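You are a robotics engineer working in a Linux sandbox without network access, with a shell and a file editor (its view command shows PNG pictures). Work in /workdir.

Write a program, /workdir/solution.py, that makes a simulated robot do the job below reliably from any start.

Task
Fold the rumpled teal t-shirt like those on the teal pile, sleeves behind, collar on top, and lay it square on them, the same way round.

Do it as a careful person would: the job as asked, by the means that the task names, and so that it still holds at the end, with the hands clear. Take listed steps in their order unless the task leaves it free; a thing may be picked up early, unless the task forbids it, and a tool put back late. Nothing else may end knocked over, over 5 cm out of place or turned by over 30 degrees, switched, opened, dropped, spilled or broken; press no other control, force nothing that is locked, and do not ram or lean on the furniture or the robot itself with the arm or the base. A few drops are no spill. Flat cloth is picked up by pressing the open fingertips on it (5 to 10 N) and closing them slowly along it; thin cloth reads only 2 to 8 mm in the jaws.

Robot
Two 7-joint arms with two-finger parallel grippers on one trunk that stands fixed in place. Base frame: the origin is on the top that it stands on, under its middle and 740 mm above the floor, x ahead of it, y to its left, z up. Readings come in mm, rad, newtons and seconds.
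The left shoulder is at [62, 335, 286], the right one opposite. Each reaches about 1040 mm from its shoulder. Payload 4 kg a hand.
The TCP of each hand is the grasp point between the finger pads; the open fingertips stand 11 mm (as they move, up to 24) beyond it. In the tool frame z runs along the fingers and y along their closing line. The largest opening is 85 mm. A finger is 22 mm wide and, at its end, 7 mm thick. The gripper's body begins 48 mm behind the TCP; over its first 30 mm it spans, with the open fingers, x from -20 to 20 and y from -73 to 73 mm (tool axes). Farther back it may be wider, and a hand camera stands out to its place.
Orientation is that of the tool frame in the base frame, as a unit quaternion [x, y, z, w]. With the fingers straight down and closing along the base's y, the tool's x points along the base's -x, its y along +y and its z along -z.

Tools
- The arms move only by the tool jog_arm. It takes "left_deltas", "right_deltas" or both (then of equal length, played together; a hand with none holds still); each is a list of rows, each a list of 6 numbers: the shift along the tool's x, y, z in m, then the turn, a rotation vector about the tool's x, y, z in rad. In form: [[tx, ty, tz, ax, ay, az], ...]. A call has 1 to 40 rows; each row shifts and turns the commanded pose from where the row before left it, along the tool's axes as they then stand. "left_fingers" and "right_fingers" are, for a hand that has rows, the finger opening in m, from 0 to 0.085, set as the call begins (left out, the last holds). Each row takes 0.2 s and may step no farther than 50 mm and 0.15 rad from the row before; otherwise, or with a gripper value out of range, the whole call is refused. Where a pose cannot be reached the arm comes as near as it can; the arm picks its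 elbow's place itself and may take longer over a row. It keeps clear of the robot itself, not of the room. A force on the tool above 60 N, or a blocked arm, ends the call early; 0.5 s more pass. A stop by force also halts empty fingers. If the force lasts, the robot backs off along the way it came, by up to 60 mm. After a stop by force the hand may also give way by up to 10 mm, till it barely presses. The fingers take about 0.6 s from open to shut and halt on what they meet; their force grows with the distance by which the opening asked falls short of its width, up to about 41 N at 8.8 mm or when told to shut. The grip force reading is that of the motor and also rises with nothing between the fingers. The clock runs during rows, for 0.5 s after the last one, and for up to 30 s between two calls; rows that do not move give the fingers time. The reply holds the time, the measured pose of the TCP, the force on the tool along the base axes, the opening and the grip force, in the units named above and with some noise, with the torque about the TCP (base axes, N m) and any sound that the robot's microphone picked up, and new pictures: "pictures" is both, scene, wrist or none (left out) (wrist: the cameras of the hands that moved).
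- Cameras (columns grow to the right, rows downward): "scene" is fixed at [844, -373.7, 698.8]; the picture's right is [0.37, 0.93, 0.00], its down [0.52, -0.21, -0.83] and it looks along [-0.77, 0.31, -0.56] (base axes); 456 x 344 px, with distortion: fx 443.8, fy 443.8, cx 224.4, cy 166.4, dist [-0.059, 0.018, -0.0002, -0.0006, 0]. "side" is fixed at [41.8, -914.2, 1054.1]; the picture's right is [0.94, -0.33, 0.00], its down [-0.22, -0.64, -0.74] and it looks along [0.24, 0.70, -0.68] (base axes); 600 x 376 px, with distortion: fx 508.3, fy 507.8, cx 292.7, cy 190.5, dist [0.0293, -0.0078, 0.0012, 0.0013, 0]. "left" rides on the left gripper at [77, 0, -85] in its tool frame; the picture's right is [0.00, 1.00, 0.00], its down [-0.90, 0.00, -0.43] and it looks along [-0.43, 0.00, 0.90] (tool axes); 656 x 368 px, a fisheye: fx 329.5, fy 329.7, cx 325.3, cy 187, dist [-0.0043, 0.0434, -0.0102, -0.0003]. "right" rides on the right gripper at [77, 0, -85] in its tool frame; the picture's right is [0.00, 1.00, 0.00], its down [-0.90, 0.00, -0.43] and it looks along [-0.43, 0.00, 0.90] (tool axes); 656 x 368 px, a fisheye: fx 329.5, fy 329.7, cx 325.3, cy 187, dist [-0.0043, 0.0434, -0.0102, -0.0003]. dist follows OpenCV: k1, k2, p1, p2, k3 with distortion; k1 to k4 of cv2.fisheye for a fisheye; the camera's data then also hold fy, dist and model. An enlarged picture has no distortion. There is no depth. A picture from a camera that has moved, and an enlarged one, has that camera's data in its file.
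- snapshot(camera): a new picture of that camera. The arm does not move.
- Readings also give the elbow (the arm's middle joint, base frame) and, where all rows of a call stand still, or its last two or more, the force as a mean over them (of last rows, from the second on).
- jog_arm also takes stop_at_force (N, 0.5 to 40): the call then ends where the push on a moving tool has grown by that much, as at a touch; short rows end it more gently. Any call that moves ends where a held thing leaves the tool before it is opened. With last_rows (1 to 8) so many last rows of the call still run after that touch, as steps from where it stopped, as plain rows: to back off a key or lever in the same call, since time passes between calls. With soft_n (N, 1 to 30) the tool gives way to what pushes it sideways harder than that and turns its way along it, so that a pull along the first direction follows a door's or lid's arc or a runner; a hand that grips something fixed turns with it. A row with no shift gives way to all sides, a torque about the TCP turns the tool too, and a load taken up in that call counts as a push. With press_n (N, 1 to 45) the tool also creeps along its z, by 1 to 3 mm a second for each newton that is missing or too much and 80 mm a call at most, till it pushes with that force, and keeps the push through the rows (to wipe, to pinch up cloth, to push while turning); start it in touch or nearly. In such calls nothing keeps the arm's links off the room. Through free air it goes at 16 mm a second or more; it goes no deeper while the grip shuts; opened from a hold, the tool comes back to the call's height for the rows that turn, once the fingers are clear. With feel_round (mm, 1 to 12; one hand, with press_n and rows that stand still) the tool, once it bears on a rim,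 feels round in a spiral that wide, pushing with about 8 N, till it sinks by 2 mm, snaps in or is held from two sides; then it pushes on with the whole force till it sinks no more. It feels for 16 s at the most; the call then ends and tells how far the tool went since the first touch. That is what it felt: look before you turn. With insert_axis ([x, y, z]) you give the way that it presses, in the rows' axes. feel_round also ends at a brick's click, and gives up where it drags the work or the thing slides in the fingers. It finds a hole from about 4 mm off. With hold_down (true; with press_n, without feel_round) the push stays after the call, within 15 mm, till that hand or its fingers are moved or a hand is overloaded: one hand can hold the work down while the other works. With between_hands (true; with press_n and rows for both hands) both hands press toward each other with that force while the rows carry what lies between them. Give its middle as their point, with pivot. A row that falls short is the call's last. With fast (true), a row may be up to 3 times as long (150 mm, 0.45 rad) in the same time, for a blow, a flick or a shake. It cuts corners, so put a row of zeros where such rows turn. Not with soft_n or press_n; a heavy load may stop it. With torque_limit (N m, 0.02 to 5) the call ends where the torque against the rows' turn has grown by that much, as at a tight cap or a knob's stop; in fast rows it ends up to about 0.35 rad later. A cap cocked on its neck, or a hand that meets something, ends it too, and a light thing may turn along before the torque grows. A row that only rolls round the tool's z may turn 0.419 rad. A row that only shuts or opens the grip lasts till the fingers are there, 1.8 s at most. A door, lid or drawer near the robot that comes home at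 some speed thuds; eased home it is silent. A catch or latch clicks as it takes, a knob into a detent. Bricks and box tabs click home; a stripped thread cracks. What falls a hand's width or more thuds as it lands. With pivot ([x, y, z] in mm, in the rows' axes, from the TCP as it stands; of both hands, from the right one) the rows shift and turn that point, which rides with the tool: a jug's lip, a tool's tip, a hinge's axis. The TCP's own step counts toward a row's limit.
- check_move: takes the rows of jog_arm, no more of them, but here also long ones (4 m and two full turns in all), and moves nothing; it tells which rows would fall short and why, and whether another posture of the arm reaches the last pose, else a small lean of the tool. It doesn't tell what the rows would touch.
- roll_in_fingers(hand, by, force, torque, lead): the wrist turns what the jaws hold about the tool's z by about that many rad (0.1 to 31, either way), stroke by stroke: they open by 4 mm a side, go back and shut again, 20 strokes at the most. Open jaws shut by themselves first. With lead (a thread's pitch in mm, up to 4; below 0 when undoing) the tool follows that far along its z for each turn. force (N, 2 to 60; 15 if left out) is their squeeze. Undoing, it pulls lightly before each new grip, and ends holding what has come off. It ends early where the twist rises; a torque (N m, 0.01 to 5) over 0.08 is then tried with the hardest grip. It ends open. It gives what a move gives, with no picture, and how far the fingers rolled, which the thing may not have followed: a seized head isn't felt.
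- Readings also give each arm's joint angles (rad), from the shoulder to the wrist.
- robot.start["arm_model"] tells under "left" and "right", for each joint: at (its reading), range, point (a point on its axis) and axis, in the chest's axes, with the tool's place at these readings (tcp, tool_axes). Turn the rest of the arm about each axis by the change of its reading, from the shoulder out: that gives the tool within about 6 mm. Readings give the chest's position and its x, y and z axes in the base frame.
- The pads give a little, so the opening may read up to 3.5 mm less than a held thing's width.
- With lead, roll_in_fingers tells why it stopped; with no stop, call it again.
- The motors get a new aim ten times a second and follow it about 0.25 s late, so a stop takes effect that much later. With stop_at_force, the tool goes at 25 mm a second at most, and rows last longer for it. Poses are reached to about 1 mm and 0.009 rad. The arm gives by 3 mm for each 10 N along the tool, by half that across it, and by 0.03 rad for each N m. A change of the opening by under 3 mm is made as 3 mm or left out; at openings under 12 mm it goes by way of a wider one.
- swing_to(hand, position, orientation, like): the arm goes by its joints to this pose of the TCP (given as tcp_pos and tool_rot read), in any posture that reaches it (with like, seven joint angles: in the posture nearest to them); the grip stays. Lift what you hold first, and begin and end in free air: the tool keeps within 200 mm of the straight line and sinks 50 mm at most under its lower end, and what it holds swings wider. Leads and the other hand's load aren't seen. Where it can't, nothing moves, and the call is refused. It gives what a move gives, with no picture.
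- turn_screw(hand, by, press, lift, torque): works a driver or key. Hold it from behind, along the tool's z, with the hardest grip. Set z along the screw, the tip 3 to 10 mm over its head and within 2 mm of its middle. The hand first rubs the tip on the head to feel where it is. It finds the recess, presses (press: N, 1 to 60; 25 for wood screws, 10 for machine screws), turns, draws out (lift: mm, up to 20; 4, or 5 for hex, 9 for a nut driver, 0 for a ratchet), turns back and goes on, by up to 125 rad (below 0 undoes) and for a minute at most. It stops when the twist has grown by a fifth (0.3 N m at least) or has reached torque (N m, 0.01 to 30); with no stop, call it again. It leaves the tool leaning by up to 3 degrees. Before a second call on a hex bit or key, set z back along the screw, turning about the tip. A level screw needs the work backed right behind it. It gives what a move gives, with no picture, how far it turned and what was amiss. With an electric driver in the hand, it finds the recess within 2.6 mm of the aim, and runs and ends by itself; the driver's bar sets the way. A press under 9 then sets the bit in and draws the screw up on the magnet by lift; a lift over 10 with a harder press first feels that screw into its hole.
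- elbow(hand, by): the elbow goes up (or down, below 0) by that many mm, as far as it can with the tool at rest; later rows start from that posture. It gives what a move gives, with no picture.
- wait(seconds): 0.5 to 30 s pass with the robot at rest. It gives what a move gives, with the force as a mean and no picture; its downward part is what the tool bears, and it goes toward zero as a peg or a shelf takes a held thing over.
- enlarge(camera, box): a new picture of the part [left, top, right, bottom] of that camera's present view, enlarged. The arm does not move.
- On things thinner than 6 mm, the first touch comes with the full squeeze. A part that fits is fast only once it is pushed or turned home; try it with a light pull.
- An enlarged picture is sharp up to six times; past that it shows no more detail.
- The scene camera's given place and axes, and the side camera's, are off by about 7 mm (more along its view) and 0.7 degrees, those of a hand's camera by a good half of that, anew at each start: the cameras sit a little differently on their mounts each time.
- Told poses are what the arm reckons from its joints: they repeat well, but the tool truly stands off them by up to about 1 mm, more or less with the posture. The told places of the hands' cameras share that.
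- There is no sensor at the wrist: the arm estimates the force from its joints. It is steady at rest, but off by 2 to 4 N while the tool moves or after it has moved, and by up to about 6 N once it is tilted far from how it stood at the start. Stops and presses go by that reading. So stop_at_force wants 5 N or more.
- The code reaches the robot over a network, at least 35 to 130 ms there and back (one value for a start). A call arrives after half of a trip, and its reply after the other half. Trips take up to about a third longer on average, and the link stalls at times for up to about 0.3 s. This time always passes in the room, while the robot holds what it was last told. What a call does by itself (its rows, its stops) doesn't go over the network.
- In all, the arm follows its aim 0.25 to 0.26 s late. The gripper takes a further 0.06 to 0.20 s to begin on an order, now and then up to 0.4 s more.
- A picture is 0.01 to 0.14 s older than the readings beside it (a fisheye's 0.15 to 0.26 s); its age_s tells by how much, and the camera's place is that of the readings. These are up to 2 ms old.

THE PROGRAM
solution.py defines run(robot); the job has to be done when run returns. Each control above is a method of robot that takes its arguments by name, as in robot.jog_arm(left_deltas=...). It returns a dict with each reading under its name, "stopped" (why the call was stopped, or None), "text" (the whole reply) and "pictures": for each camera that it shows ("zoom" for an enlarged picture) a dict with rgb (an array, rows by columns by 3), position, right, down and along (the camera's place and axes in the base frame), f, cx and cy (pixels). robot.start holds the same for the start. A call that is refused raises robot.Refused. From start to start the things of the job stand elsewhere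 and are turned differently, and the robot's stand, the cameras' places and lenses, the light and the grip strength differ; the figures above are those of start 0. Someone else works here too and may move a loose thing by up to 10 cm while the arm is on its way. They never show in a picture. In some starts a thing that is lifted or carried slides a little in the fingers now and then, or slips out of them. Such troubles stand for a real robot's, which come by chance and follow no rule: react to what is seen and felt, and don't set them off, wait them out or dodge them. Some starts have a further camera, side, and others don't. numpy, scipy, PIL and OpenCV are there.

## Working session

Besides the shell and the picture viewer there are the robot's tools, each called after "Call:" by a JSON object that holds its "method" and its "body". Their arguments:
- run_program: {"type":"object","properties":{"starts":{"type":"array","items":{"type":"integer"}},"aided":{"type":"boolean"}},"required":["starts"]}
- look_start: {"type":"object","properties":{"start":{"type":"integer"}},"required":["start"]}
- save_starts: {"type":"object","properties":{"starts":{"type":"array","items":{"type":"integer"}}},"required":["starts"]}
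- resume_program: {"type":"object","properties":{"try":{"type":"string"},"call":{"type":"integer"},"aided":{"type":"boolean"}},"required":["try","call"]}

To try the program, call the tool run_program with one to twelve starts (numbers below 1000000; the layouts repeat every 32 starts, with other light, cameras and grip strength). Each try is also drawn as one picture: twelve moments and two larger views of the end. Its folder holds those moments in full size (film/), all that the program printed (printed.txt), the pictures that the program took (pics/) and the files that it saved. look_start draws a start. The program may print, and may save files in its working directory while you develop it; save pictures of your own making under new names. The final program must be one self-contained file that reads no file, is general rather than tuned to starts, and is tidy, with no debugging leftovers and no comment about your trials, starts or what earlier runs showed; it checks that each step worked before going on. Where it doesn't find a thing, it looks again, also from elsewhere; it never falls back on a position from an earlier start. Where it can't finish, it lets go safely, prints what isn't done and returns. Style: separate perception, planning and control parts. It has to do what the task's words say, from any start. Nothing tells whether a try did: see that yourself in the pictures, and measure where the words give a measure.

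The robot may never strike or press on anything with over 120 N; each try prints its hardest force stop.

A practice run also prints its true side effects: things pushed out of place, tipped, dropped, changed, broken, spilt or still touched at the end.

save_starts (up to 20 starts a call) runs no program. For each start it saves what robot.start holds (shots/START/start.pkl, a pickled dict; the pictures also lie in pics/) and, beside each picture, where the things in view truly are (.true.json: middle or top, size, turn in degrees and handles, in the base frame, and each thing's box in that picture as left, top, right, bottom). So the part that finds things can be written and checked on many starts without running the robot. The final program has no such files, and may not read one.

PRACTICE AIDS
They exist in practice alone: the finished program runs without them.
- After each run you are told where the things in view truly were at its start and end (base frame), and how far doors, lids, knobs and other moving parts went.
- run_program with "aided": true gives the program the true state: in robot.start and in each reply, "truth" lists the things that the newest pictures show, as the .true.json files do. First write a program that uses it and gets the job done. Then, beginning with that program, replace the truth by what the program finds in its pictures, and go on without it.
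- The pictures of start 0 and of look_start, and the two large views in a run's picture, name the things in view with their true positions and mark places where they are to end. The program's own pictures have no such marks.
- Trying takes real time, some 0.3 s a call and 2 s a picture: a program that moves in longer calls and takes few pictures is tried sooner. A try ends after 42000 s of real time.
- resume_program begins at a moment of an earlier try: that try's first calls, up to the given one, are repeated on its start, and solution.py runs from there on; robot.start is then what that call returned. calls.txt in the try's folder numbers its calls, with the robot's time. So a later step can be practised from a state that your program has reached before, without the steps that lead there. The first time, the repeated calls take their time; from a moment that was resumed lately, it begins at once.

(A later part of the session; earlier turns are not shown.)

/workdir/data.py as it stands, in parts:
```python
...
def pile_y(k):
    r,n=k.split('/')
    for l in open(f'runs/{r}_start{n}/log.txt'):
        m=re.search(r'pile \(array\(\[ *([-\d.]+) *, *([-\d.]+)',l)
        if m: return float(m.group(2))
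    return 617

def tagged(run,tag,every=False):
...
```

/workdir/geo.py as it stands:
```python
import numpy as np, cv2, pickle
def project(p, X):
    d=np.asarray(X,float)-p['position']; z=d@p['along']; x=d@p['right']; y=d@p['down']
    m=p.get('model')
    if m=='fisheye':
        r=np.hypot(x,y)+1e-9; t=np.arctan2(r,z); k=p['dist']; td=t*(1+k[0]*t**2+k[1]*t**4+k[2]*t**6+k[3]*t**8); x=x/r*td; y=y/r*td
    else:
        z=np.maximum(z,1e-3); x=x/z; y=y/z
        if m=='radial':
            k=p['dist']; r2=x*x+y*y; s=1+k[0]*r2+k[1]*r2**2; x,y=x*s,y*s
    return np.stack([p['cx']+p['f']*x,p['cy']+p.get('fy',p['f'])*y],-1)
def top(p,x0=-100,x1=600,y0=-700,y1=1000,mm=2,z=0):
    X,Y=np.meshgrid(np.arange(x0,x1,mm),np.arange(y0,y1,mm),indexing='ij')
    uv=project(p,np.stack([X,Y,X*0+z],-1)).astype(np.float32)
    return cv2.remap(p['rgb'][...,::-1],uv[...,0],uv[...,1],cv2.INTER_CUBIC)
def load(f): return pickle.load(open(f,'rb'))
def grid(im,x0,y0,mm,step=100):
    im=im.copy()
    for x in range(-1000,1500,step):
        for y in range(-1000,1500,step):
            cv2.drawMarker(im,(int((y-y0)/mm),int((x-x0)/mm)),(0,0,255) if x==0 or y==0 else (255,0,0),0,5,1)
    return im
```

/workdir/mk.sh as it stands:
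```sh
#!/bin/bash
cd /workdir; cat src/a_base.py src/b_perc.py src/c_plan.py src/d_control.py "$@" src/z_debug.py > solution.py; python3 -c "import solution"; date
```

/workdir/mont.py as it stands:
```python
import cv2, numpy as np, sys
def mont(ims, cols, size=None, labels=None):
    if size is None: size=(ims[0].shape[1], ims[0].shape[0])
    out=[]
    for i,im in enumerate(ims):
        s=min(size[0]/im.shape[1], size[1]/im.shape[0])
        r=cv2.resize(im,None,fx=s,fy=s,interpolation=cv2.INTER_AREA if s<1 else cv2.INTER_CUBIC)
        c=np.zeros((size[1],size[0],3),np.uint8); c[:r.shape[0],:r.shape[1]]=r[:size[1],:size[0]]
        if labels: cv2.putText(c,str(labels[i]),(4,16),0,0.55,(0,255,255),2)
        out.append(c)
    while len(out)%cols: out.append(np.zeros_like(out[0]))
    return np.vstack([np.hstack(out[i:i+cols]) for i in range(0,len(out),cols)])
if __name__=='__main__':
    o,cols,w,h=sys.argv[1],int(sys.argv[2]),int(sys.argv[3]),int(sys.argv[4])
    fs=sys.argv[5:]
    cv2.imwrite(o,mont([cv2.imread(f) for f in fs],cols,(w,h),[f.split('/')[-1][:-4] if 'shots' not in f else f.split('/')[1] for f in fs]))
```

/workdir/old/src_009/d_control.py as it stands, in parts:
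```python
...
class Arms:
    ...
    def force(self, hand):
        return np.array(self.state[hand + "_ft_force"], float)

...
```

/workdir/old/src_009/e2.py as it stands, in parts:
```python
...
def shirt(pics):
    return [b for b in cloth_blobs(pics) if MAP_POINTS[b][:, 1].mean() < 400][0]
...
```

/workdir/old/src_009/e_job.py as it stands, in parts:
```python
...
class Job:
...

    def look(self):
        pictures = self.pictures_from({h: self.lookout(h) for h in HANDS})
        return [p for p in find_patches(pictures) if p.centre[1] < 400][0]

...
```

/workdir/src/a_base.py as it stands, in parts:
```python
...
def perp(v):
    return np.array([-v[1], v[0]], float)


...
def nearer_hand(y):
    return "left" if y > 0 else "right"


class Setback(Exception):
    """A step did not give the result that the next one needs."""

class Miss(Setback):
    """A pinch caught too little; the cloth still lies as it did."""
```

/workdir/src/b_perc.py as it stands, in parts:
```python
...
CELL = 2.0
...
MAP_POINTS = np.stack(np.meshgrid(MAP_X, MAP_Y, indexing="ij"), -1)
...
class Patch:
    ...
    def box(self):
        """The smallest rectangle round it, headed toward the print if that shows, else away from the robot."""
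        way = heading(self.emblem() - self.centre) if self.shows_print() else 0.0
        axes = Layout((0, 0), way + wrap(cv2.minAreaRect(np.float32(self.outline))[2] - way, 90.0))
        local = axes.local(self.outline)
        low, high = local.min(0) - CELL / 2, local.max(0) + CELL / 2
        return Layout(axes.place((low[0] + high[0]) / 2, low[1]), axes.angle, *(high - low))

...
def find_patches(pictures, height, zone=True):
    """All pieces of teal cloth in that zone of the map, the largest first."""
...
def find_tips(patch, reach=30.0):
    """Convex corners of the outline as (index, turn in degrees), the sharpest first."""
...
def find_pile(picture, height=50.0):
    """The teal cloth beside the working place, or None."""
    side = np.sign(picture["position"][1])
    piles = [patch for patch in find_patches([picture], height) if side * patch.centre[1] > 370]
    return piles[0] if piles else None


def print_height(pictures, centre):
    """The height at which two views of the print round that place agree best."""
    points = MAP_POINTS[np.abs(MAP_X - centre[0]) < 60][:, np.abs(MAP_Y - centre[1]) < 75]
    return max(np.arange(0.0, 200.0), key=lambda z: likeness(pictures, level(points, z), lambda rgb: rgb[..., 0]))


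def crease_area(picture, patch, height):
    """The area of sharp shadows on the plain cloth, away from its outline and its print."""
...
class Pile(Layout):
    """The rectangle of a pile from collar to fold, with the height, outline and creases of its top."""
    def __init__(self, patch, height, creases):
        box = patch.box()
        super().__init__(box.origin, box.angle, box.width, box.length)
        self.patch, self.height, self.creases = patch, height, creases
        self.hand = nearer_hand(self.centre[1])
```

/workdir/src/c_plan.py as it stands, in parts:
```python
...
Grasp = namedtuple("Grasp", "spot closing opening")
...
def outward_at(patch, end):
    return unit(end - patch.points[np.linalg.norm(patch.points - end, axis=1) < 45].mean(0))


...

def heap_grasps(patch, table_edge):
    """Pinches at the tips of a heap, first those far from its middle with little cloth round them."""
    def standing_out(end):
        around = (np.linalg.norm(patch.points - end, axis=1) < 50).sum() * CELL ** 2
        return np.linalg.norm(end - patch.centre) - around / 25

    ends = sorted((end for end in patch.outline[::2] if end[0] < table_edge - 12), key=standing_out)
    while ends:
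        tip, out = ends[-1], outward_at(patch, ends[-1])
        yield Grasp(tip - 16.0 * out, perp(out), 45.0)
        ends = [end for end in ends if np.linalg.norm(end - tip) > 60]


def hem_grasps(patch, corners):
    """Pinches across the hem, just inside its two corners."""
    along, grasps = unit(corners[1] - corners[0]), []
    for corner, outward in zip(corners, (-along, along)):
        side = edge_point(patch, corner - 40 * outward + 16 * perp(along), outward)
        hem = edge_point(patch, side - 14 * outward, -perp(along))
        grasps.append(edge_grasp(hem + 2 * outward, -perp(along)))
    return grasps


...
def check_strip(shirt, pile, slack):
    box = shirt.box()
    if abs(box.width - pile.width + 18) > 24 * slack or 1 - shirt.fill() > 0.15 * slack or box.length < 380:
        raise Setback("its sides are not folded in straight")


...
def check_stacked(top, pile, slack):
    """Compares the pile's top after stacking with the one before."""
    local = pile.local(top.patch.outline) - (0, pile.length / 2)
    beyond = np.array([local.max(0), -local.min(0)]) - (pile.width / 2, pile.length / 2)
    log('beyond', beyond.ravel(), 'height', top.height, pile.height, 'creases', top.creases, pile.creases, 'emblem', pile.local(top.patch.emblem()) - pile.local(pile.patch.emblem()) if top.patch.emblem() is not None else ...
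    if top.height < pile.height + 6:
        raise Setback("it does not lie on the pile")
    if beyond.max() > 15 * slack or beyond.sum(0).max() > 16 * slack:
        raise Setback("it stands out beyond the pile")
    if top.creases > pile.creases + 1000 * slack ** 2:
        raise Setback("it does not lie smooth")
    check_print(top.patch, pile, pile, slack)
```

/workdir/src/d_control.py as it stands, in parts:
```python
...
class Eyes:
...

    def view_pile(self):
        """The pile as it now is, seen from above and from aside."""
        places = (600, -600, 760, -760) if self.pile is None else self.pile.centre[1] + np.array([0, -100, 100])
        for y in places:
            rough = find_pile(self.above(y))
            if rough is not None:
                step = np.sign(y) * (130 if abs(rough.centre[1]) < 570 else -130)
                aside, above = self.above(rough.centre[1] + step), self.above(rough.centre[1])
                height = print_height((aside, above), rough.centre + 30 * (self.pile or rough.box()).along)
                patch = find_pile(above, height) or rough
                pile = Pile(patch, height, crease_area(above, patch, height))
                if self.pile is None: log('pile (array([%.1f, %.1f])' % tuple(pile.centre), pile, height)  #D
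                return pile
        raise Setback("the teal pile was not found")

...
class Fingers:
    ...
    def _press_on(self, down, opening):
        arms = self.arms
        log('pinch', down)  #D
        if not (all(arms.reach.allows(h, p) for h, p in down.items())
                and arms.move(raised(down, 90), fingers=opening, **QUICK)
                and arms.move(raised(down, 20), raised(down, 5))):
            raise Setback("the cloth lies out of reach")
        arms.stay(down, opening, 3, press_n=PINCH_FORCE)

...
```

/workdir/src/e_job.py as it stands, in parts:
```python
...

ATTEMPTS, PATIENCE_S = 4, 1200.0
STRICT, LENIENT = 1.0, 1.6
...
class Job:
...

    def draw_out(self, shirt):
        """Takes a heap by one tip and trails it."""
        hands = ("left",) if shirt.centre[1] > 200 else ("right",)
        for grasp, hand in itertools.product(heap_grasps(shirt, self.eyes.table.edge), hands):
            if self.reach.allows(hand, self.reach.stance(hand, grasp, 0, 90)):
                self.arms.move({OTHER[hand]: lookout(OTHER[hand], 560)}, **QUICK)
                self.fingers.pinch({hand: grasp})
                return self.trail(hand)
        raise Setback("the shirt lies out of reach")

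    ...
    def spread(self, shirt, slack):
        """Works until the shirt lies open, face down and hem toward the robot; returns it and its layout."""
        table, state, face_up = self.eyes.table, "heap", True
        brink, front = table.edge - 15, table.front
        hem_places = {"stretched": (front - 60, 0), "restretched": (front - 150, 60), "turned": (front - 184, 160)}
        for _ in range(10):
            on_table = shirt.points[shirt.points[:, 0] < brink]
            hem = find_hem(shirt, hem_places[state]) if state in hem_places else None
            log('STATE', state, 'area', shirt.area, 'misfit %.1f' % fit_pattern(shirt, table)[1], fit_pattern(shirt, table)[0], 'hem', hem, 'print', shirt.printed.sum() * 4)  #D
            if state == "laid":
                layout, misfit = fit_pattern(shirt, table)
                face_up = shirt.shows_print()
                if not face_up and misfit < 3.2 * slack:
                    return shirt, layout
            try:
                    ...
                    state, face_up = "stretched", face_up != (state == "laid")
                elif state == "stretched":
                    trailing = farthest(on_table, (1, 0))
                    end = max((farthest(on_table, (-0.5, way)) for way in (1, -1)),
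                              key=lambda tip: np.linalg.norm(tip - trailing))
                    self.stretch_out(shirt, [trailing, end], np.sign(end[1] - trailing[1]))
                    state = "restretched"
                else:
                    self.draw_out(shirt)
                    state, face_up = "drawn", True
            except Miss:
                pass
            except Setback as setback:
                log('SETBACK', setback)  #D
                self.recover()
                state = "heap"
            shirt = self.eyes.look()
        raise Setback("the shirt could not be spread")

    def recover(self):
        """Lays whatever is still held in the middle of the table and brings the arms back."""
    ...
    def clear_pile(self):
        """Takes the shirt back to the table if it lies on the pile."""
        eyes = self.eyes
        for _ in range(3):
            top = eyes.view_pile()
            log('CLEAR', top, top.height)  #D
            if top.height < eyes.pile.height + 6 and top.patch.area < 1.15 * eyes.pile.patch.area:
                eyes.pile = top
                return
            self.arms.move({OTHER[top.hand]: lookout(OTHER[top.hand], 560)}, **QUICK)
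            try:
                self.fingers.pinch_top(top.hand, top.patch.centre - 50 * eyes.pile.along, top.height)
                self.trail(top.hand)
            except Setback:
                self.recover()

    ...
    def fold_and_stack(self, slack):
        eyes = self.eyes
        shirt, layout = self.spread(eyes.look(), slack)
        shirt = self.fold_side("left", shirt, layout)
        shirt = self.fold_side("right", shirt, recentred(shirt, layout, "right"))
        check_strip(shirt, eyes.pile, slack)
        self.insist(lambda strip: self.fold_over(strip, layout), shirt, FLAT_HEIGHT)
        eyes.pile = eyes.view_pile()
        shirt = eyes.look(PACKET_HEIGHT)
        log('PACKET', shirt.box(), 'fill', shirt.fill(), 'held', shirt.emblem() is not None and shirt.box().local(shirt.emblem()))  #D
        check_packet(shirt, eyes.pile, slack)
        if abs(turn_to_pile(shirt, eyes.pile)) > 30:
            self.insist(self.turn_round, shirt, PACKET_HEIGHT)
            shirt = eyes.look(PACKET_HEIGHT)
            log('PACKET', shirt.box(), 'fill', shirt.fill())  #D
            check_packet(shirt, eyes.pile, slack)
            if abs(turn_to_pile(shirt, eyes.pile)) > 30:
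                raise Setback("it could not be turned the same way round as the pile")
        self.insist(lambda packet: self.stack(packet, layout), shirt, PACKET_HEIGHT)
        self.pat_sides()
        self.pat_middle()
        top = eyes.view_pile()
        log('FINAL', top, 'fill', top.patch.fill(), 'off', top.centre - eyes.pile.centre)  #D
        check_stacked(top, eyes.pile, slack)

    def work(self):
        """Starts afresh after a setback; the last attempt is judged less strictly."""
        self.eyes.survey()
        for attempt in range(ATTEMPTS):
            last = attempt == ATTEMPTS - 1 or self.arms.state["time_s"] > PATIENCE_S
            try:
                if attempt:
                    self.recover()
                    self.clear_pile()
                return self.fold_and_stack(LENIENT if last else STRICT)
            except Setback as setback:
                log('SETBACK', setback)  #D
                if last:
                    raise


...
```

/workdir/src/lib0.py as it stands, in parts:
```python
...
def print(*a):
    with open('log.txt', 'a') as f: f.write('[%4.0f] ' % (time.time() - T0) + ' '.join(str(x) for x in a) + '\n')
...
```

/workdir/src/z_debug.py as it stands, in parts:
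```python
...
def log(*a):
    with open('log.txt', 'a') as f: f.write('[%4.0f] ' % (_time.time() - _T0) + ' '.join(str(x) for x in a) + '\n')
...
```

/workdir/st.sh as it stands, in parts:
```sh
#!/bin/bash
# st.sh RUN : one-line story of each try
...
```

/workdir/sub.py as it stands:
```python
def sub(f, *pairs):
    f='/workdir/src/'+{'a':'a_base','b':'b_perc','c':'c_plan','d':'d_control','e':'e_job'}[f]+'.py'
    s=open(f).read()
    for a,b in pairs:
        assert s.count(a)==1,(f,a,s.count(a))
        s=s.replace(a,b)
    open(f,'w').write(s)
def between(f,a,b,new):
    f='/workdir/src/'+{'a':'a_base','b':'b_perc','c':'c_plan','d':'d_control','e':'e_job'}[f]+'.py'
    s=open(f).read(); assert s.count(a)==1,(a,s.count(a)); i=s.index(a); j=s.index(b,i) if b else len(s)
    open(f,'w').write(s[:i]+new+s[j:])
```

View /workdir/v/a.jpg

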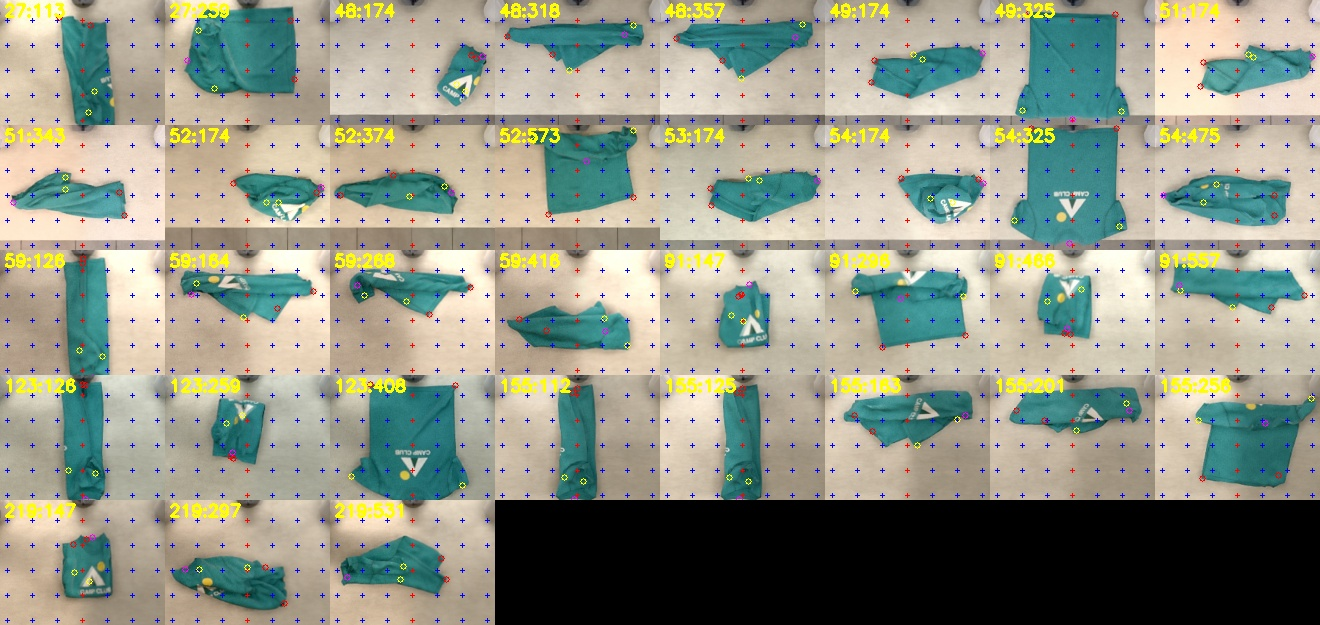

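```bash
cd /workdir && python3 - <<'E'
from sub import *
sub('a',('''class Miss(Setback):''','''class OutOfReach(Setback):
    """The fingers did not get to the cloth; it still lies as it did."""


class Miss(Setback):'''))
sub('d',('raise Setback("the cloth lies out of reach")','raise OutOfReach("the cloth lies out of reach")'))
between('c','def heap_grasps','def hem_grasps','''def tip_grasps(patch, table_edge, trailing):
    """Pinches at the tips of the cloth: first the thin ones that trail farthest, or lie farthest from its middle."""
    def standing_out(end):
        around = (np.linalg.norm(patch.points - end, axis=1) < 50).sum() * CELL ** 2
        return (end[0] if trailing else np.linalg.norm(end - patch.centre)) - around / 25

    ends = sorted((end for end in patch.outline[::2] if end[0] < table_edge - 12), key=standing_out)
    while ends:
        tip, out = ends[-1], outward_at(patch, ends[-1])
        yield Grasp(tip - 16.0 * out, perp(out), 45.0)
        ends = [end for end in ends if np.linalg.norm(end - tip) > 60]


''')
sub('c',("top.height < pile.height + 6:","not top.higher_than(pile):"))
sub('b',("""        self.hand = nearer_hand(self.centre[1])
""","""        self.hand = nearer_hand(self.centre[1])

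    def higher_than(self, other):
        \"\"\"Whether it holds one more shirt.\"\"\"
        return self.height > other.height + 14
"""))
between('d','    def view_pile(self):','    def look(self','''    def view_pile(self, height=None):
        """The pile as it now is; unless its height is known, a second view from aside gives it."""
        places = (600, -600, 760, -760) if self.pile is None else self.pile.centre[1] + np.array([0, -100, 100])
        for y in places:
            rough = find_pile(self.above(y))
            if rough is None:
                continue
            above = self.above(rough.centre[1])
            if height is None:
                aside = self.above(rough.centre[1] + np.sign(y) * (130 if abs(rough.centre[1]) < 570 else -130))
                height = print_height((aside, above), rough.centre + 30 * (self.pile or rough.box()).along)
            patch = find_pile(above, height) or rough
            if self.pile is None: log('pile (array([%.1f, %.1f])' % tuple(patch.box().centre), patch.box(), height)  #D
            return Pile(patch, height, crease_area(above, patch, height))
        raise Setback("the teal pile was not found")

''')
sub('e',('''    def draw_out(self, shirt):
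        """Takes a heap by one tip and trails it."""
        hands = ("left",) if shirt.centre[1] > 200 else ("right",)
        for grasp, hand in itertools.product(heap_grasps(shirt, self.eyes.table.edge), hands):
''','''    def draw_out(self, shirt, trailing):
        """Takes the shirt by one tip and trails it."""
        hand = "left" if shirt.centre[1] > 200 else "right"
        for grasp in tip_grasps(shirt, self.eyes.table.edge, trailing):
'''),
('raise Setback("the shirt lies out of reach")','raise OutOfReach("the shirt lies out of reach")'),
("        for _ in range(10):\n","        for _ in range(SPREADING_MOVES):\n"),
("ATTEMPTS, PATIENCE_S = 4, 1200.0","ATTEMPTS, SPREADING_MOVES, PATIENCE_S = 4, 30, 1300.0"),
("                    self.draw_out(shirt)\n",'                    self.draw_out(shirt, trailing=state != "heap")\n'),
("""                self.recover()
                state = "heap"
""","""                self.recover()
                state = "stuck" if isinstance(setback, OutOfReach) and state != "stuck" else "heap"
"""),
("""            if top.height < eyes.pile.height + 6 and top.patch.area < 1.15 * eyes.pile.patch.area:
                eyes.pile = top
""","""            if not top.higher_than(eyes.pile) and top.patch.area < 1.15 * eyes.pile.patch.area:
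"""),
("        eyes.pile = eyes.view_pile()\n","        eyes.pile = eyes.view_pile(eyes.pile.height)\n"))
t=open('/workdir/src/e_job.py').read()
t=t.replace("        check_stacked(top, eyes.pile, slack)\n","        check_stacked(top, eyes.pile, slack)\n        self.force(0)\n")
t=t.replace("        check_strip(shirt, eyes.pile, slack)\n","        check_strip(shirt, eyes.pile, slack)\n        self.force(1)\n")
t=t.replace("    def work(self):","    def force(self, k):\n        if not self.eyes.table.walled and not hasattr(self, 'once') and (self.eyes.pile.centre[1] > 570 and self.eyes.pile.centre[1] < 640) == k: self.once = 1; raise Setback('forced')\n\n    def work(self):")
t=t.replace("PATIENCE_S = 4, 30, 1300.0","PATIENCE_S = 2, 20, 1300.0")
open('/tmp/e.py','w').write(t)
E
cat fin.py; ./mk.sh /tmp/e.py
```

```text
#!/usr/bin/env python3
"""fin.py RUN cols mm: every final view, with the pile's real outline box"""
import sys,cv2
from data import *
from mont import mont
mm=float(sys.argv[3]); ims=[];lab=[]
for name,ps,t,T in tagged(sys.argv[1],'FINAL',True):
    ox,oy=pile_xy(name.split(':')[0]); x0,y0=ox-150,-150
    pts=np.stack(np.meshgrid(np.arange(x0,x0+299.9,mm),np.arange(y0,150,mm)+oy,indexing='ij'),-1)
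    im=np.uint8(255*(S.top_view(ps[0],80,pts)[0][...,::-1]/255.)**.8).copy()
    cv2.rectangle(im,(int((-102-y0)/mm),int(35/mm)),(int((103-y0)/mm),int(265/mm)),(255,255,255),1)
    if t:
        for k,c in enumerate(t['own_corners']+[t['neck']]): cv2.circle(im,(int((c[1]-y0-oy)/mm),int((c[0]-x0)/mm)),3,[(0,0,255),(0,0,255),(0,255,255),(0,255,255),(255,0,255)][k],1)
    ims.append(im); lab.append(name[4:])
cv2.imwrite('v/a.jpg',mont(ims,int(sys.argv[2]),None,lab))
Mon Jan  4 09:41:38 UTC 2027
```

Call:
{"method": "run_program", "body": {"starts": [27,59,91,123,155,219,48,49,51,52,53,43], "aided": true}}

```text
start 27: the program ran to its end; ended at 320 s after 159 calls; force stops 0; side effects: none; picture: runs/036_start27/film.png
truly, at the start (base frame, mm): teal t-shirt middle [139.0, -77.0, 33.0], its own corners (two of the hem, then the upper outer ends) [[119.0, -124.0, 35.0], [107.0, -102.0, 1.0], [141.0, -36.0, 1.0], [178.0, -190.0, 11.0]], the middle of its top edge [202.0, -75.0, 2.0], 18% lying open
truly, at the end (base frame, mm): teal t-shirt middle [144.0, -713.0, 73.0], its own corners (two of the hem, then the upper outer ends) [[261.0, -704.0, 67.0], [260.0, -728.0, 73.0], [108.0, -732.0, 76.0], [123.0, -698.0, 71.0]], the middle of its top edge [268.0, -713.0, 73.0], 28% lying open

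start 59: the program ran to its end; ended at 839 s after 407 calls; force stops 0; side effects: none; picture: runs/036_start59/film.png
truly, at the start (base frame, mm): teal t-shirt middle [139.0, -77.0, 33.0], its own corners (two of the hem, then the upper outer ends) [[119.0, -124.0, 35.0], [107.0, -102.0, 1.0], [141.0, -36.0, 1.0], [178.0, -190.0, 11.0]], the middle of its top edge [202.0, -75.0, 2.0], 18% lying open
truly, at the end (base frame, mm): teal t-shirt middle [151.0, -707.0, 76.0], its own corners (two of the hem, then the upper outer ends) [[276.0, -690.0, 69.0], [264.0, -706.0, 77.0], [130.0, -746.0, 71.0], [100.0, -662.0, 71.0]], the middle of its top edge [270.0, -705.0, 81.0], 23% lying open

start 91: the program ran to its end; ended at 727 s after 368 calls; force stops 0; side effects: none; picture: runs/036_start91/film.png
truly, at the start (base frame, mm): teal t-shirt middle [139.0, -77.0, 33.0], its own corners (two of the hem, then the upper outer ends) [[119.0, -124.0, 35.0], [107.0, -102.0, 1.0], [141.0, -36.0, 1.0], [178.0, -190.0, 11.0]], the middle of its top edge [202.0, -75.0, 2.0], 18% lying open
truly, at the end (base frame, mm): teal t-shirt middle [146.0, -707.0, 74.0], its own corners (two of the hem, then the upper outer ends) [[269.0, -683.0, 75.0], [267.0, -706.0, 73.0], [88.0, -815.0, 52.0], [105.0, -624.0, 71.0]], the middle of its top edge [269.0, -704.0, 77.0], 26% lying open

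start 123: the program ran to its end; ended at 351 s after 174 calls; force stops 0; side effects: none; picture: runs/036_start123/film.png
truly, at the start (base frame, mm): teal t-shirt middle [139.0, -77.0, 33.0], its own corners (two of the hem, then the upper outer ends) [[119.0, -124.0, 35.0], [107.0, -102.0, 1.0], [141.0, -36.0, 1.0], [178.0, -190.0, 11.0]], the middle of its top edge [202.0, -75.0, 2.0], 18% lying open
truly, at the end (base frame, mm): teal t-shirt middle [150.0, -711.0, 74.0], its own corners (two of the hem, then the upper outer ends) [[252.0, -703.0, 72.0], [256.0, -723.0, 70.0], [112.0, -733.0, 74.0], [117.0, -681.0, 71.0]], the middle of its top edge [282.0, -705.0, 59.0], 28% lying open

start 155: the program ran to its end; ended at 816 s after 394 calls; force stops 0; side effects: none; picture: runs/036_start155/film.png
truly, at the start (base frame, mm): teal t-shirt middle [139.0, -77.0, 33.0], its own corners (two of the hem, then the upper outer ends) [[119.0, -124.0, 35.0], [107.0, -102.0, 1.0], [141.0, -36.0, 1.0], [178.0, -190.0, 11.0]], the middle of its top edge [202.0, -75.0, 2.0], 18% lying open
truly, at the end (base frame, mm): teal t-shirt middle [146.0, -708.0, 75.0], its own corners (two of the hem, then the upper outer ends) [[268.0, -708.0, 66.0], [262.0, -744.0, 66.0], [111.0, -801.0, 63.0], [97.0, -676.0, 77.0]], the middle of its top edge [265.0, -710.0, 71.0], 26% lying open

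start 219: the program ran to its end; ended at 946 s after 463 calls; force stops 0; side effects: none; picture: runs/036_start219/film.png
truly, at the start (base frame, mm): teal t-shirt middle [139.0, -77.0, 33.0], its own corners (two of the hem, then the upper outer ends) [[119.0, -124.0, 35.0], [107.0, -102.0, 1.0], [141.0, -36.0, 1.0], [178.0, -190.0, 11.0]], the middle of its top edge [202.0, -75.0, 2.0], 18% lying open
truly, at the end (base frame, mm): teal t-shirt middle [151.0, -706.0, 76.0], its own corners (two of the hem, then the upper outer ends) [[274.0, -679.0, 73.0], [275.0, -734.0, 71.0], [128.0, -756.0, 71.0], [113.0, -651.0, 71.0]], the middle of its top edge [268.0, -705.0, 73.0], 25% lying open

start 48: the program ran to its end; ended at 926 s after 450 calls; force stops 0; side effects: none; picture: runs/036_start48/film.png
truly, at the start (base frame, mm): teal t-shirt middle [312.0, -197.0, 33.0], its own corners (two of the hem, then the upper outer ends) [[332.0, -150.0, 35.0], [344.0, -171.0, 1.0], [311.0, -238.0, 1.0], [272.0, -84.0, 11.0]], the middle of its top edge [249.0, -200.0, 2.0], 18% lying open
truly, at the end (base frame, mm): teal t-shirt middle [179.0, -15.0, 11.0], its own corners (two of the hem, then the upper outer ends) [[248.0, 17.0, 16.0], [185.0, 263.0, 2.0], [338.0, 116.0, 8.0], [188.0, -268.0, 12.0]], the middle of its top edge [256.0, -154.0, 4.0], 46% lying open
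Not done: the teal t-shirt does not lie neatly folded on its pile (the shirt could not be spread).

start 49: the program ran to its end; ended at 772 s after 387 calls; force stops 0; side effects: none; picture: runs/036_start49/film.png
truly, at the start (base frame, mm): teal t-shirt middle [233.0, -34.0, 33.0], its own corners (two of the hem, then the upper outer ends) [[270.0, 3.0, 35.0], [273.0, -22.0, 1.0], [216.0, -71.0, 1.0], [239.0, 86.0, 11.0]], the middle of its top edge [174.0, -12.0, 2.0], 17% lying open
truly, at the end (base frame, mm): teal t-shirt middle [327.0, -51.0, 4.0], its own corners (two of the hem, then the upper outer ends) [[468.0, 170.0, 13.0], [130.0, 151.0, 6.0], [174.0, -135.0, 1.0], [519.0, -103.0, -96.0]], the middle of its top edge [376.0, -99.0, 2.0], 66% lying open
Not done: the teal t-shirt does not lie neatly folded on its pile (the shirt could not be spread).

start 51: the program ran to its end; ended at 743 s after 384 calls; force stops 0; side effects: none; picture: runs/036_start51/film.png
truly, at the start (base frame, mm): teal t-shirt middle [259.0, -57.0, 33.0], its own corners (two of the hem, then the upper outer ends) [[280.0, -10.0, 35.0], [292.0, -32.0, 1.0], [256.0, -97.0, 1.0], [223.0, 58.0, 11.0]], the middle of its top edge [195.0, -56.0, 2.0], 18% lying open
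truly, at the end (base frame, mm): teal t-shirt middle [187.0, 39.0, 12.0], its own corners (two of the hem, then the upper outer ends) [[201.0, -198.0, 2.0], [245.0, -164.0, 4.0], [221.0, 235.0, 4.0], [138.0, 105.0, 1.0]], the middle of its top edge [116.0, 158.0, 15.0], 55% lying open
Not done: the teal t-shirt does not lie neatly folded on its pile (the shirt could not be spread).

start 52: the program ran to its end; ended at 637 s after 307 calls; force stops 0; side effects: none; picture: runs/036_start52/film.png
truly, at the start (base frame, mm): teal t-shirt middle [236.0, 18.0, 33.0], its own corners (two of the hem, then the upper outer ends) [[268.0, 59.0, 35.0], [274.0, 35.0, 1.0], [223.0, -20.0, 1.0], [228.0, 138.0, 11.0]], the middle of its top edge [174.0, 34.0, 2.0], 18% lying open
truly, at the end (base frame, mm): teal t-shirt middle [210.0, 666.0, 77.0], its own corners (two of the hem, then the upper outer ends) [[201.0, 665.0, 77.0], [148.0, 657.0, 73.0], [199.0, 739.0, 80.0], [237.0, 592.0, 71.0]], the middle of its top edge [95.0, 661.0, 64.0], 26% lying open
Not done: the teal t-shirt does not lie neatly folded on its pile (forced).

start 53: the program ran to its end; ended at 880 s after 422 calls; force stops 0; side effects: none; picture: runs/036_start53/film.png
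truly, at the start (base frame, mm): teal t-shirt middle [221.0, -27.0, 33.0], its own corners (two of the hem, then the upper outer ends) [[241.0, 20.0, 35.0], [254.0, -2.0, 1.0], [219.0, -68.0, 1.0], [182.0, 86.0, 11.0]], the middle of its top edge [158.0, -29.0, 2.0], 17% lying open
truly, at the end (base frame, mm): teal t-shirt middle [254.0, 718.0, 75.0], its own corners (two of the hem, then the upper outer ends) [[130.0, 674.0, 66.0], [135.0, 718.0, 69.0], [290.0, 788.0, 71.0], [299.0, 670.0, 71.0]], the middle of its top edge [138.0, 708.0, 71.0], 25% lying open; folded teal t-shirt middle [244.0, 717.0, 52.0], turned 90.0 degrees

start 43: the program ran to its end; ended at 793 s after 387 calls; force stops 0; side effects: none; picture: runs/036_start43/film.png
truly, at the start (base frame, mm): teal t-shirt middle [249.0, -121.0, 33.0], its own corners (two of the hem, then the upper outer ends) [[269.0, -73.0, 35.0], [282.0, -95.0, 1.0], [247.0, -161.0, 1.0], [211.0, -7.0, 11.0]], the middle of its top edge [186.0, -122.0, 2.0], 17% lying open
truly, at the end (base frame, mm): teal t-shirt middle [277.0, -11.0, 16.0], its own corners (two of the hem, then the upper outer ends) [[275.0, -71.0, 30.0], [264.0, -270.0, 24.0], [260.0, 89.0, 48.0], [211.0, 177.0, 1.0]], the middle of its top edge [360.0, 173.0, 5.0], 34% lying open
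Not done: the teal t-shirt does not lie neatly folded on its pile (the shirt could not be spread).
```

```bash
cd /workdir; cat > st2.sh <<'E'
./st.sh $1 | sed -E 's/off \[[^]]*\]//g; s/height [0-9. ]*//g; s/CLEAR <[^>]*>/CL/g; s/  +/ /g'
E
chmod +x st2.sh; ./st2.sh 036; ./lk3.py 036_start49,036_start51,036_start43 8 4.0 'STATE' 21 20 520 -330 330 4
```

```text
27: he dr s523 st h334,-4 LAID(a168 m1.5 x62 -0.2° 341x481 p0) Fl Fr STRIP(-0.6° 193x493 .90) PACKET(0.0° 202x241 .85) PACKET(-177.1° 200x232 .88) FINAL(178.5° 226x233 .85) beyond [ 5. -3. 9. 1.] creases 1044.0 620.0 emblem [-14. 7.4] 
43: he dr s548 st h335,0 LAID(a159 m1.5 x70 0.3° 352x480 p0) Fl Fr X[forced] CL 56.0 he dr s542 st s467 re dr s532 st s464 re dr s538 st s490 re dr s499 st s498 re dr s550 st s430 re dr s533 st s490 re dr MISS 1 X[the shirt could not be spread] 
48: he dr s557 st h336,0 LAID(a175 m1.3 x43 0.8° 356x482 p0) Fl Fr STRIP(1.3° 189x481 .92) PACKET(0.0° 202x235 .90) FINAL(0.0° 206x237 .88) beyond [-2.8 3. -2.3 1.5] creases 440.0 240.0 emblem [2.9 4.2] X[forced] CL 83.0 CL 55.0 he dr s538 st s452 re dr s547 st s484 re h338,0 LAID(a157 m1.2 x61 2.3° 350x482 p7344) s455 st h336,-5 tu X[the cloth slipped out of the fingers] he dr s522 st h334,29 LAID(a137 m7.4 x84 -3.0° 327x431 p3684) s520 st h336,3 tu s408 st s517 re dr s570 st X[the cloth lies out of reach] X[the shirt could not be spread] 
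49: he dr s531 st h336,-0 LAID(a158 m1.1 x71 -1.5° 349x473 p0) Fl Fr X[forced] CL 55.0 he dr s562 st s537 re dr s529 st s486 re dr s541 st s455 re dr s544 st s486 re h357,20 LAID(a53 m29.9 x51 2.8° 349x422 p84) s570 st s570 re dr s523 st h345,2 LAID(a171 m0.9 x50 0.2° 353x482 p7632) s544 st h343,0 X[the shirt could not be spread] 
51: he dr s538 st h334,-1 LAID(a158 m1.2 x68 -2.1° 351x482 p0) Fl Fr X[forced] CL 51.0 he dr s553 st MISS 1 st s479 re dr s545 st X[the cloth lies out of reach] st dr s515 st s503 re dr s513 st s494 re dr s519 st s477 re dr s511 st s467 re h338,14 X[the shirt could not be spread] 
52: he dr s525 st h334,-6 LAID(a150 m1.7 x50 -0.6° 355x439 p0) Fl Fr STRIP(0.0° 184x430 .93) PACKET(0.1° 210x233 .90) FINAL(0.1° 218x232 .87) beyond [5. 0.4 3. 1.7] creases 1500.0 200.0 emblem [ 4. -12.6] X[it does not lie smooth] CL 87.0 CL 53.0 he dr s570 st s498 re h336,5 LAID(a146 m2.0 x49 -0.4° 350x421 p0) Fl Fr STRIP(-0.6° 190x428 .93) PACKET(0.0° 206x235 .89) FINAL(0.0° 216x228 .90) beyond [ 3. 1. 3. -3.1] creases 1592.0 316.0 emblem [ -3.6 -10.6] X[forced] 
53: he dr s544 st h338,-0 LAID(a168 m1.1 x56 2.0° 354x481 p0) Fl Fr STRIP(2.2° 191x470 .93) PACKET(4.7° 206x233 .94) FINAL(2.9° 215x238 .89) beyond [ 6.6 -2.6 -4.1 8.8] creases 492.0 348.0 emblem [ 11.1 -14.3] X[forced] CL 86.0 CL 56.0 he dr s542 st s493 re dr s519 st s472 re dr s570 st s471 re h339,-4 LAID(a154 m1.3 x70 0.6° 348x482 p6680) s481 st h338,-0 tu h334,92 LAID(a152 m1.5 x80 0.3° 351x482 p0) Fl Fr STRIP(1.2° 184x442 .95) PACKET(0.7° 197x227 .95) FINAL(2.2° 201x226 .92) beyond [-5.3 -2.2 -7. -3. ] creases 896.0 332.0 emblem [15.4 -8.6] 
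59: he dr s500 st h334,-6 LAID(a168 m1.1 x61 3.6° 349x480 p0) Fl Fr STRIP(4.1° 179x492 .93) PACKET(3.1° 195x234 .88) PACKET(1.0° 202x236 .82) X[its front is not on top as on the pile] CL 57.0 he dr s389 st s443 re dr s570 st X[the cloth lies out of reach] st dr s570 st s470 re h334,-2 LAID(a158 m1.4 x57 -2.4° 342x472 p6560) s551 st h334,-0 tu h335,90 LAID(a169 m1.1 x61 5.8° 351x476 p0) Fl Fr STRIP(6.0° 178x489 .92) PACKET(4.9° 183x237 .92) PACKET(-175.2° 189x232 .91) FINAL(-178.5° 198x231 .84) beyond [-15.5 -8. 3. 4.5] creases 1712.0 720.0 emblem [-5.5 -8.6] 
91: he dr s519 st s500 re h334,-4 LAID(a160 m1.7 x67 0.5° 326x481 p0) Fl Fr STRIP(1.4° 205x496 .91) PACKET(0.9° 230x239 .86) X[it is not folded to the size of those on the pile] CL 53.0 he dr s367 st s414 re dr s551 st s494 re h334,5 LAID(a158 m1.6 x51 11.9° 332x471 p6628) s570 st h336,-1 tu h334,92 LAID(a167 m1.0 x62 3.5° 346x475 p0) Fl Fr STRIP(5.7° 185x489 .91) PACKET(0.0° 212x238 .88) PACKET(-180.0° 218x235 .84) FINAL(-180.0° 214x237 .84) beyond [-2.5 2.2 1.7 3. ] creases 1760.0 624.0 emblem [-11.4 5.6] 
123: he dr s559 st s557 re h334,-2 LAID(a173 m1.2 x50 -3.3° 344x482 p0) Fl Fr STRIP(-2.9° 191x496 .93) PACKET(-4.4° 201x252 .90) PACKET(179.3° 203x246 .90) FINAL(-177.8° 221x245 .89) beyond [-6.3 -7. 14.7 14.9] creases 572.0 800.0 emblem [ -3.3 -18.5] 
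155: he dr s539 st s417 re h334,-12 LAID(a168 m0.9 x49 0.3° 338x478 p0) Fl Fr STRIP(0.0° 198x492 .92) PACKET(1.8° 219x236 .87) PACKET(167.8° 218x234 .88) MISS 1 FINAL(177.3° 231x230 .88) beyond [11.1 -2.7 6.6 -0.9] creases 1644.0 772.0 emblem [-3.3 13.5] X[it stands out beyond the pile] CL 80.0 CL 56.0 he dr s570 st X[the cloth lies out of reach] st dr s506 st h340,0 LAID(a167 m1.3 x50 1.7° 342x482 p0) Fl Fr STRIP(4.5° 193x499 .93) PACKET(2.1° 234x239 .82) PACKET(-179.5° 230x240 .84) MISS 1 FINAL(173.4° 223x228 .89) beyond [-4.6 -0.2 16.8 4.4] creases 1196.0 632.0 emblem [-29. 15.7] 
219: he dr s518 st h334,-4 LAID(a169 m0.9 x48 -0.7° 343x480 p0) Fl Fr STRIP(1.8° 183x494 .93) PACKET(0.6° 202x232 .90) PACKET(172.3° 205x238 .88) FINAL(177.8° 211x229 .90) beyond [-9.5 -6.6 4.5 0.8] creases 1888.0 756.0 emblem [-15.5 7.9] X[it does not lie smooth] CL 88.0 CL 54.0 he dr s519 st s510 re dr s528 st MISS 1 st s340 re dr s570 st s473 re h334,-6 LAID(a154 m1.8 x58 -1.7° 326x475 p6680) s549 st h334,-0 tu h334,92 LAID(a167 m1.6 x61 -4.4° 343x477 p0) Fl Fr STRIP(-4.4° 189x489 .91) PACKET(-6.6° 195x236 .95) PACKET(177.6° 198x232 .95) FINAL(179.9° 204x230 .86) beyond [-11. -7. 1. 1.2] creases 1648.0 408.0 emblem [-4.3 -7.7] 
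```

View /workdir/v/a.jpg

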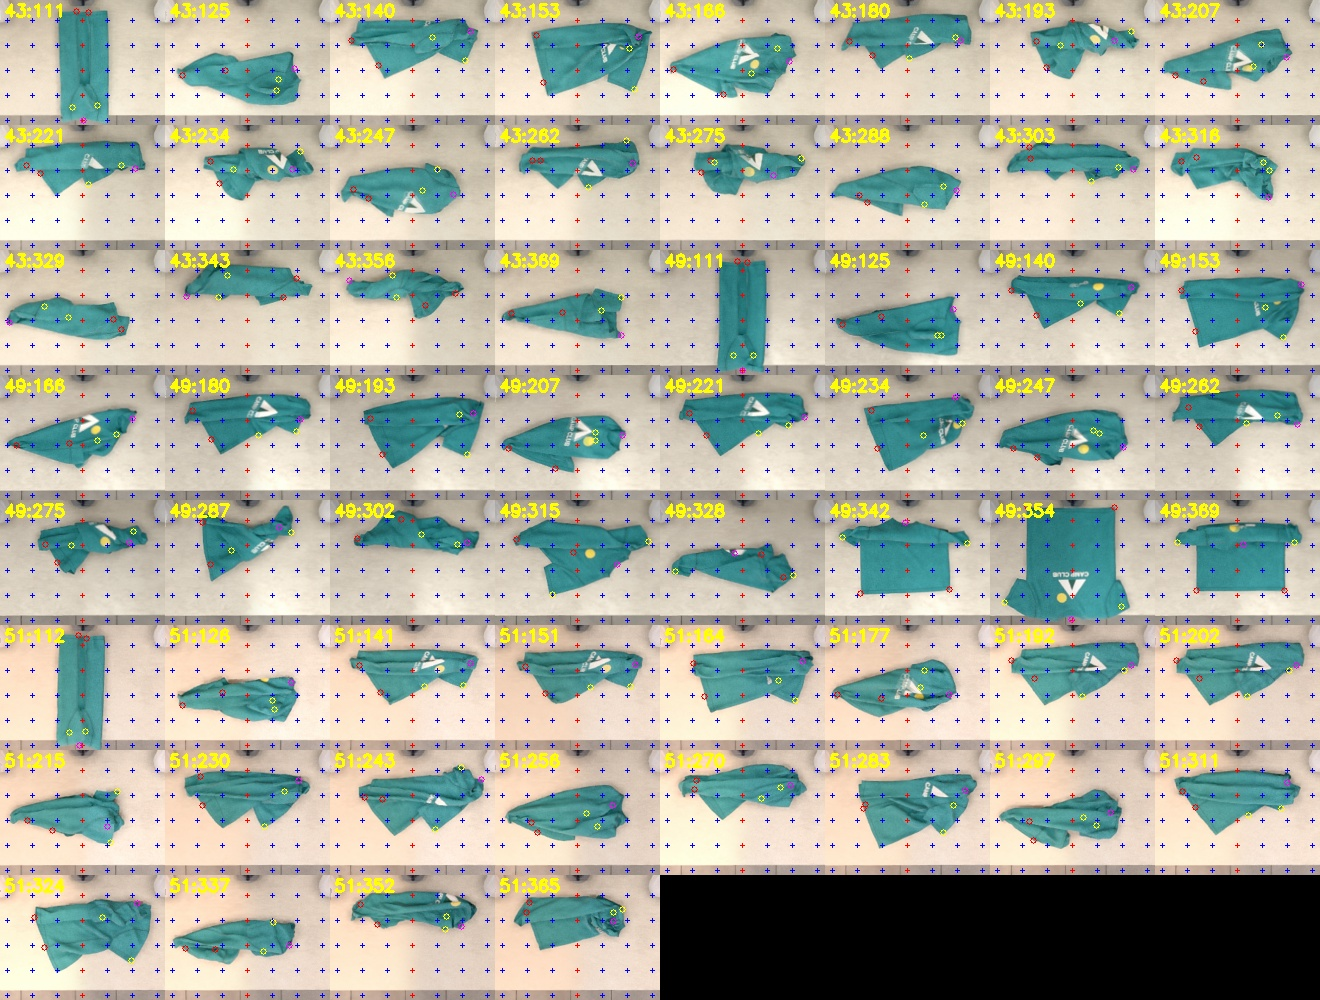

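```bash
cd /workdir && cat > t16.py <<'E'
from data import *
import pickle,os,cv2,sys
from mont import mont
from scipy import ndimage
if not os.path.exists('/tmp/st2.pkl'):
    D=[]
    for st in ('stretched','restretched'):
        for name,ps,t,_ in tagged('029,030,031,035,036','STATE '+st+' .*hem None',True):
            if not t: continue
            y=pile_y(name.split(':')[0]); a=np.sign(y)*S.MAP_Y
            p=S.find_patches(ps,4,(a>-660)&(a<abs(y)-130))[0]
            D.append((name,st,p,t))
    pickle.dump(D,open('/tmp/st2.pkl','wb'))
D=pickle.load(open('/tmp/st2.pkl','rb'))
def find_sleeve(patch):
    line=patch.outline
    hull=cv2.convexHull(np.float32(line))
    depth=np.array([cv2.pointPolygonTest(hull,(float(x),float(y)),True) for x,y in line])
    n=depth.argmax()
    if depth[n]<22: return None,None
    tips=[(min((i-n)%len(line),(n-i)%len(line))*2,i) for i,turn in S.find_tips(patch) if turn>55]
    d,i=min(tips)
    return (line[i] if d<175 else None),line[n]
if __name__=='__main__':
  for st in sys.argv[1:2]:
    ims=[];lab=[]
    for n,s,p,t in D:
        if s!=st: continue
        im=np.zeros((84,120,3),np.uint8)+230; f=lambda c:(int((c[1]+330)/5.5),int((c[0]-40)/5.5))
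        cv2.fillPoly(im,[np.int32([f(c) for c in p.outline])],(120,120,30))
        for c in S.MAP_POINTS[p.printed][::5]: cv2.circle(im,f(c),0,(255,255,255))
        for k,c in enumerate(t['own_corners']+[t['neck']]): cv2.circle(im,f(c),2,[(0,0,255),(0,0,255),(0,200,255),(0,200,255),(255,0,255)][k],-1)
        e,no=find_sleeve(p)
        if e is not None: cv2.circle(im,f(e),6,(0,0,0),1)
        ims.append(im); lab.append('')
    print(len(ims)); cv2.imwrite('v/a.png',mont(ims,12,None,lab))
E
python3 t16.py stretched; cp v/a.png v/b.png; python3 t16.py restretched
```

```text
120
53
```

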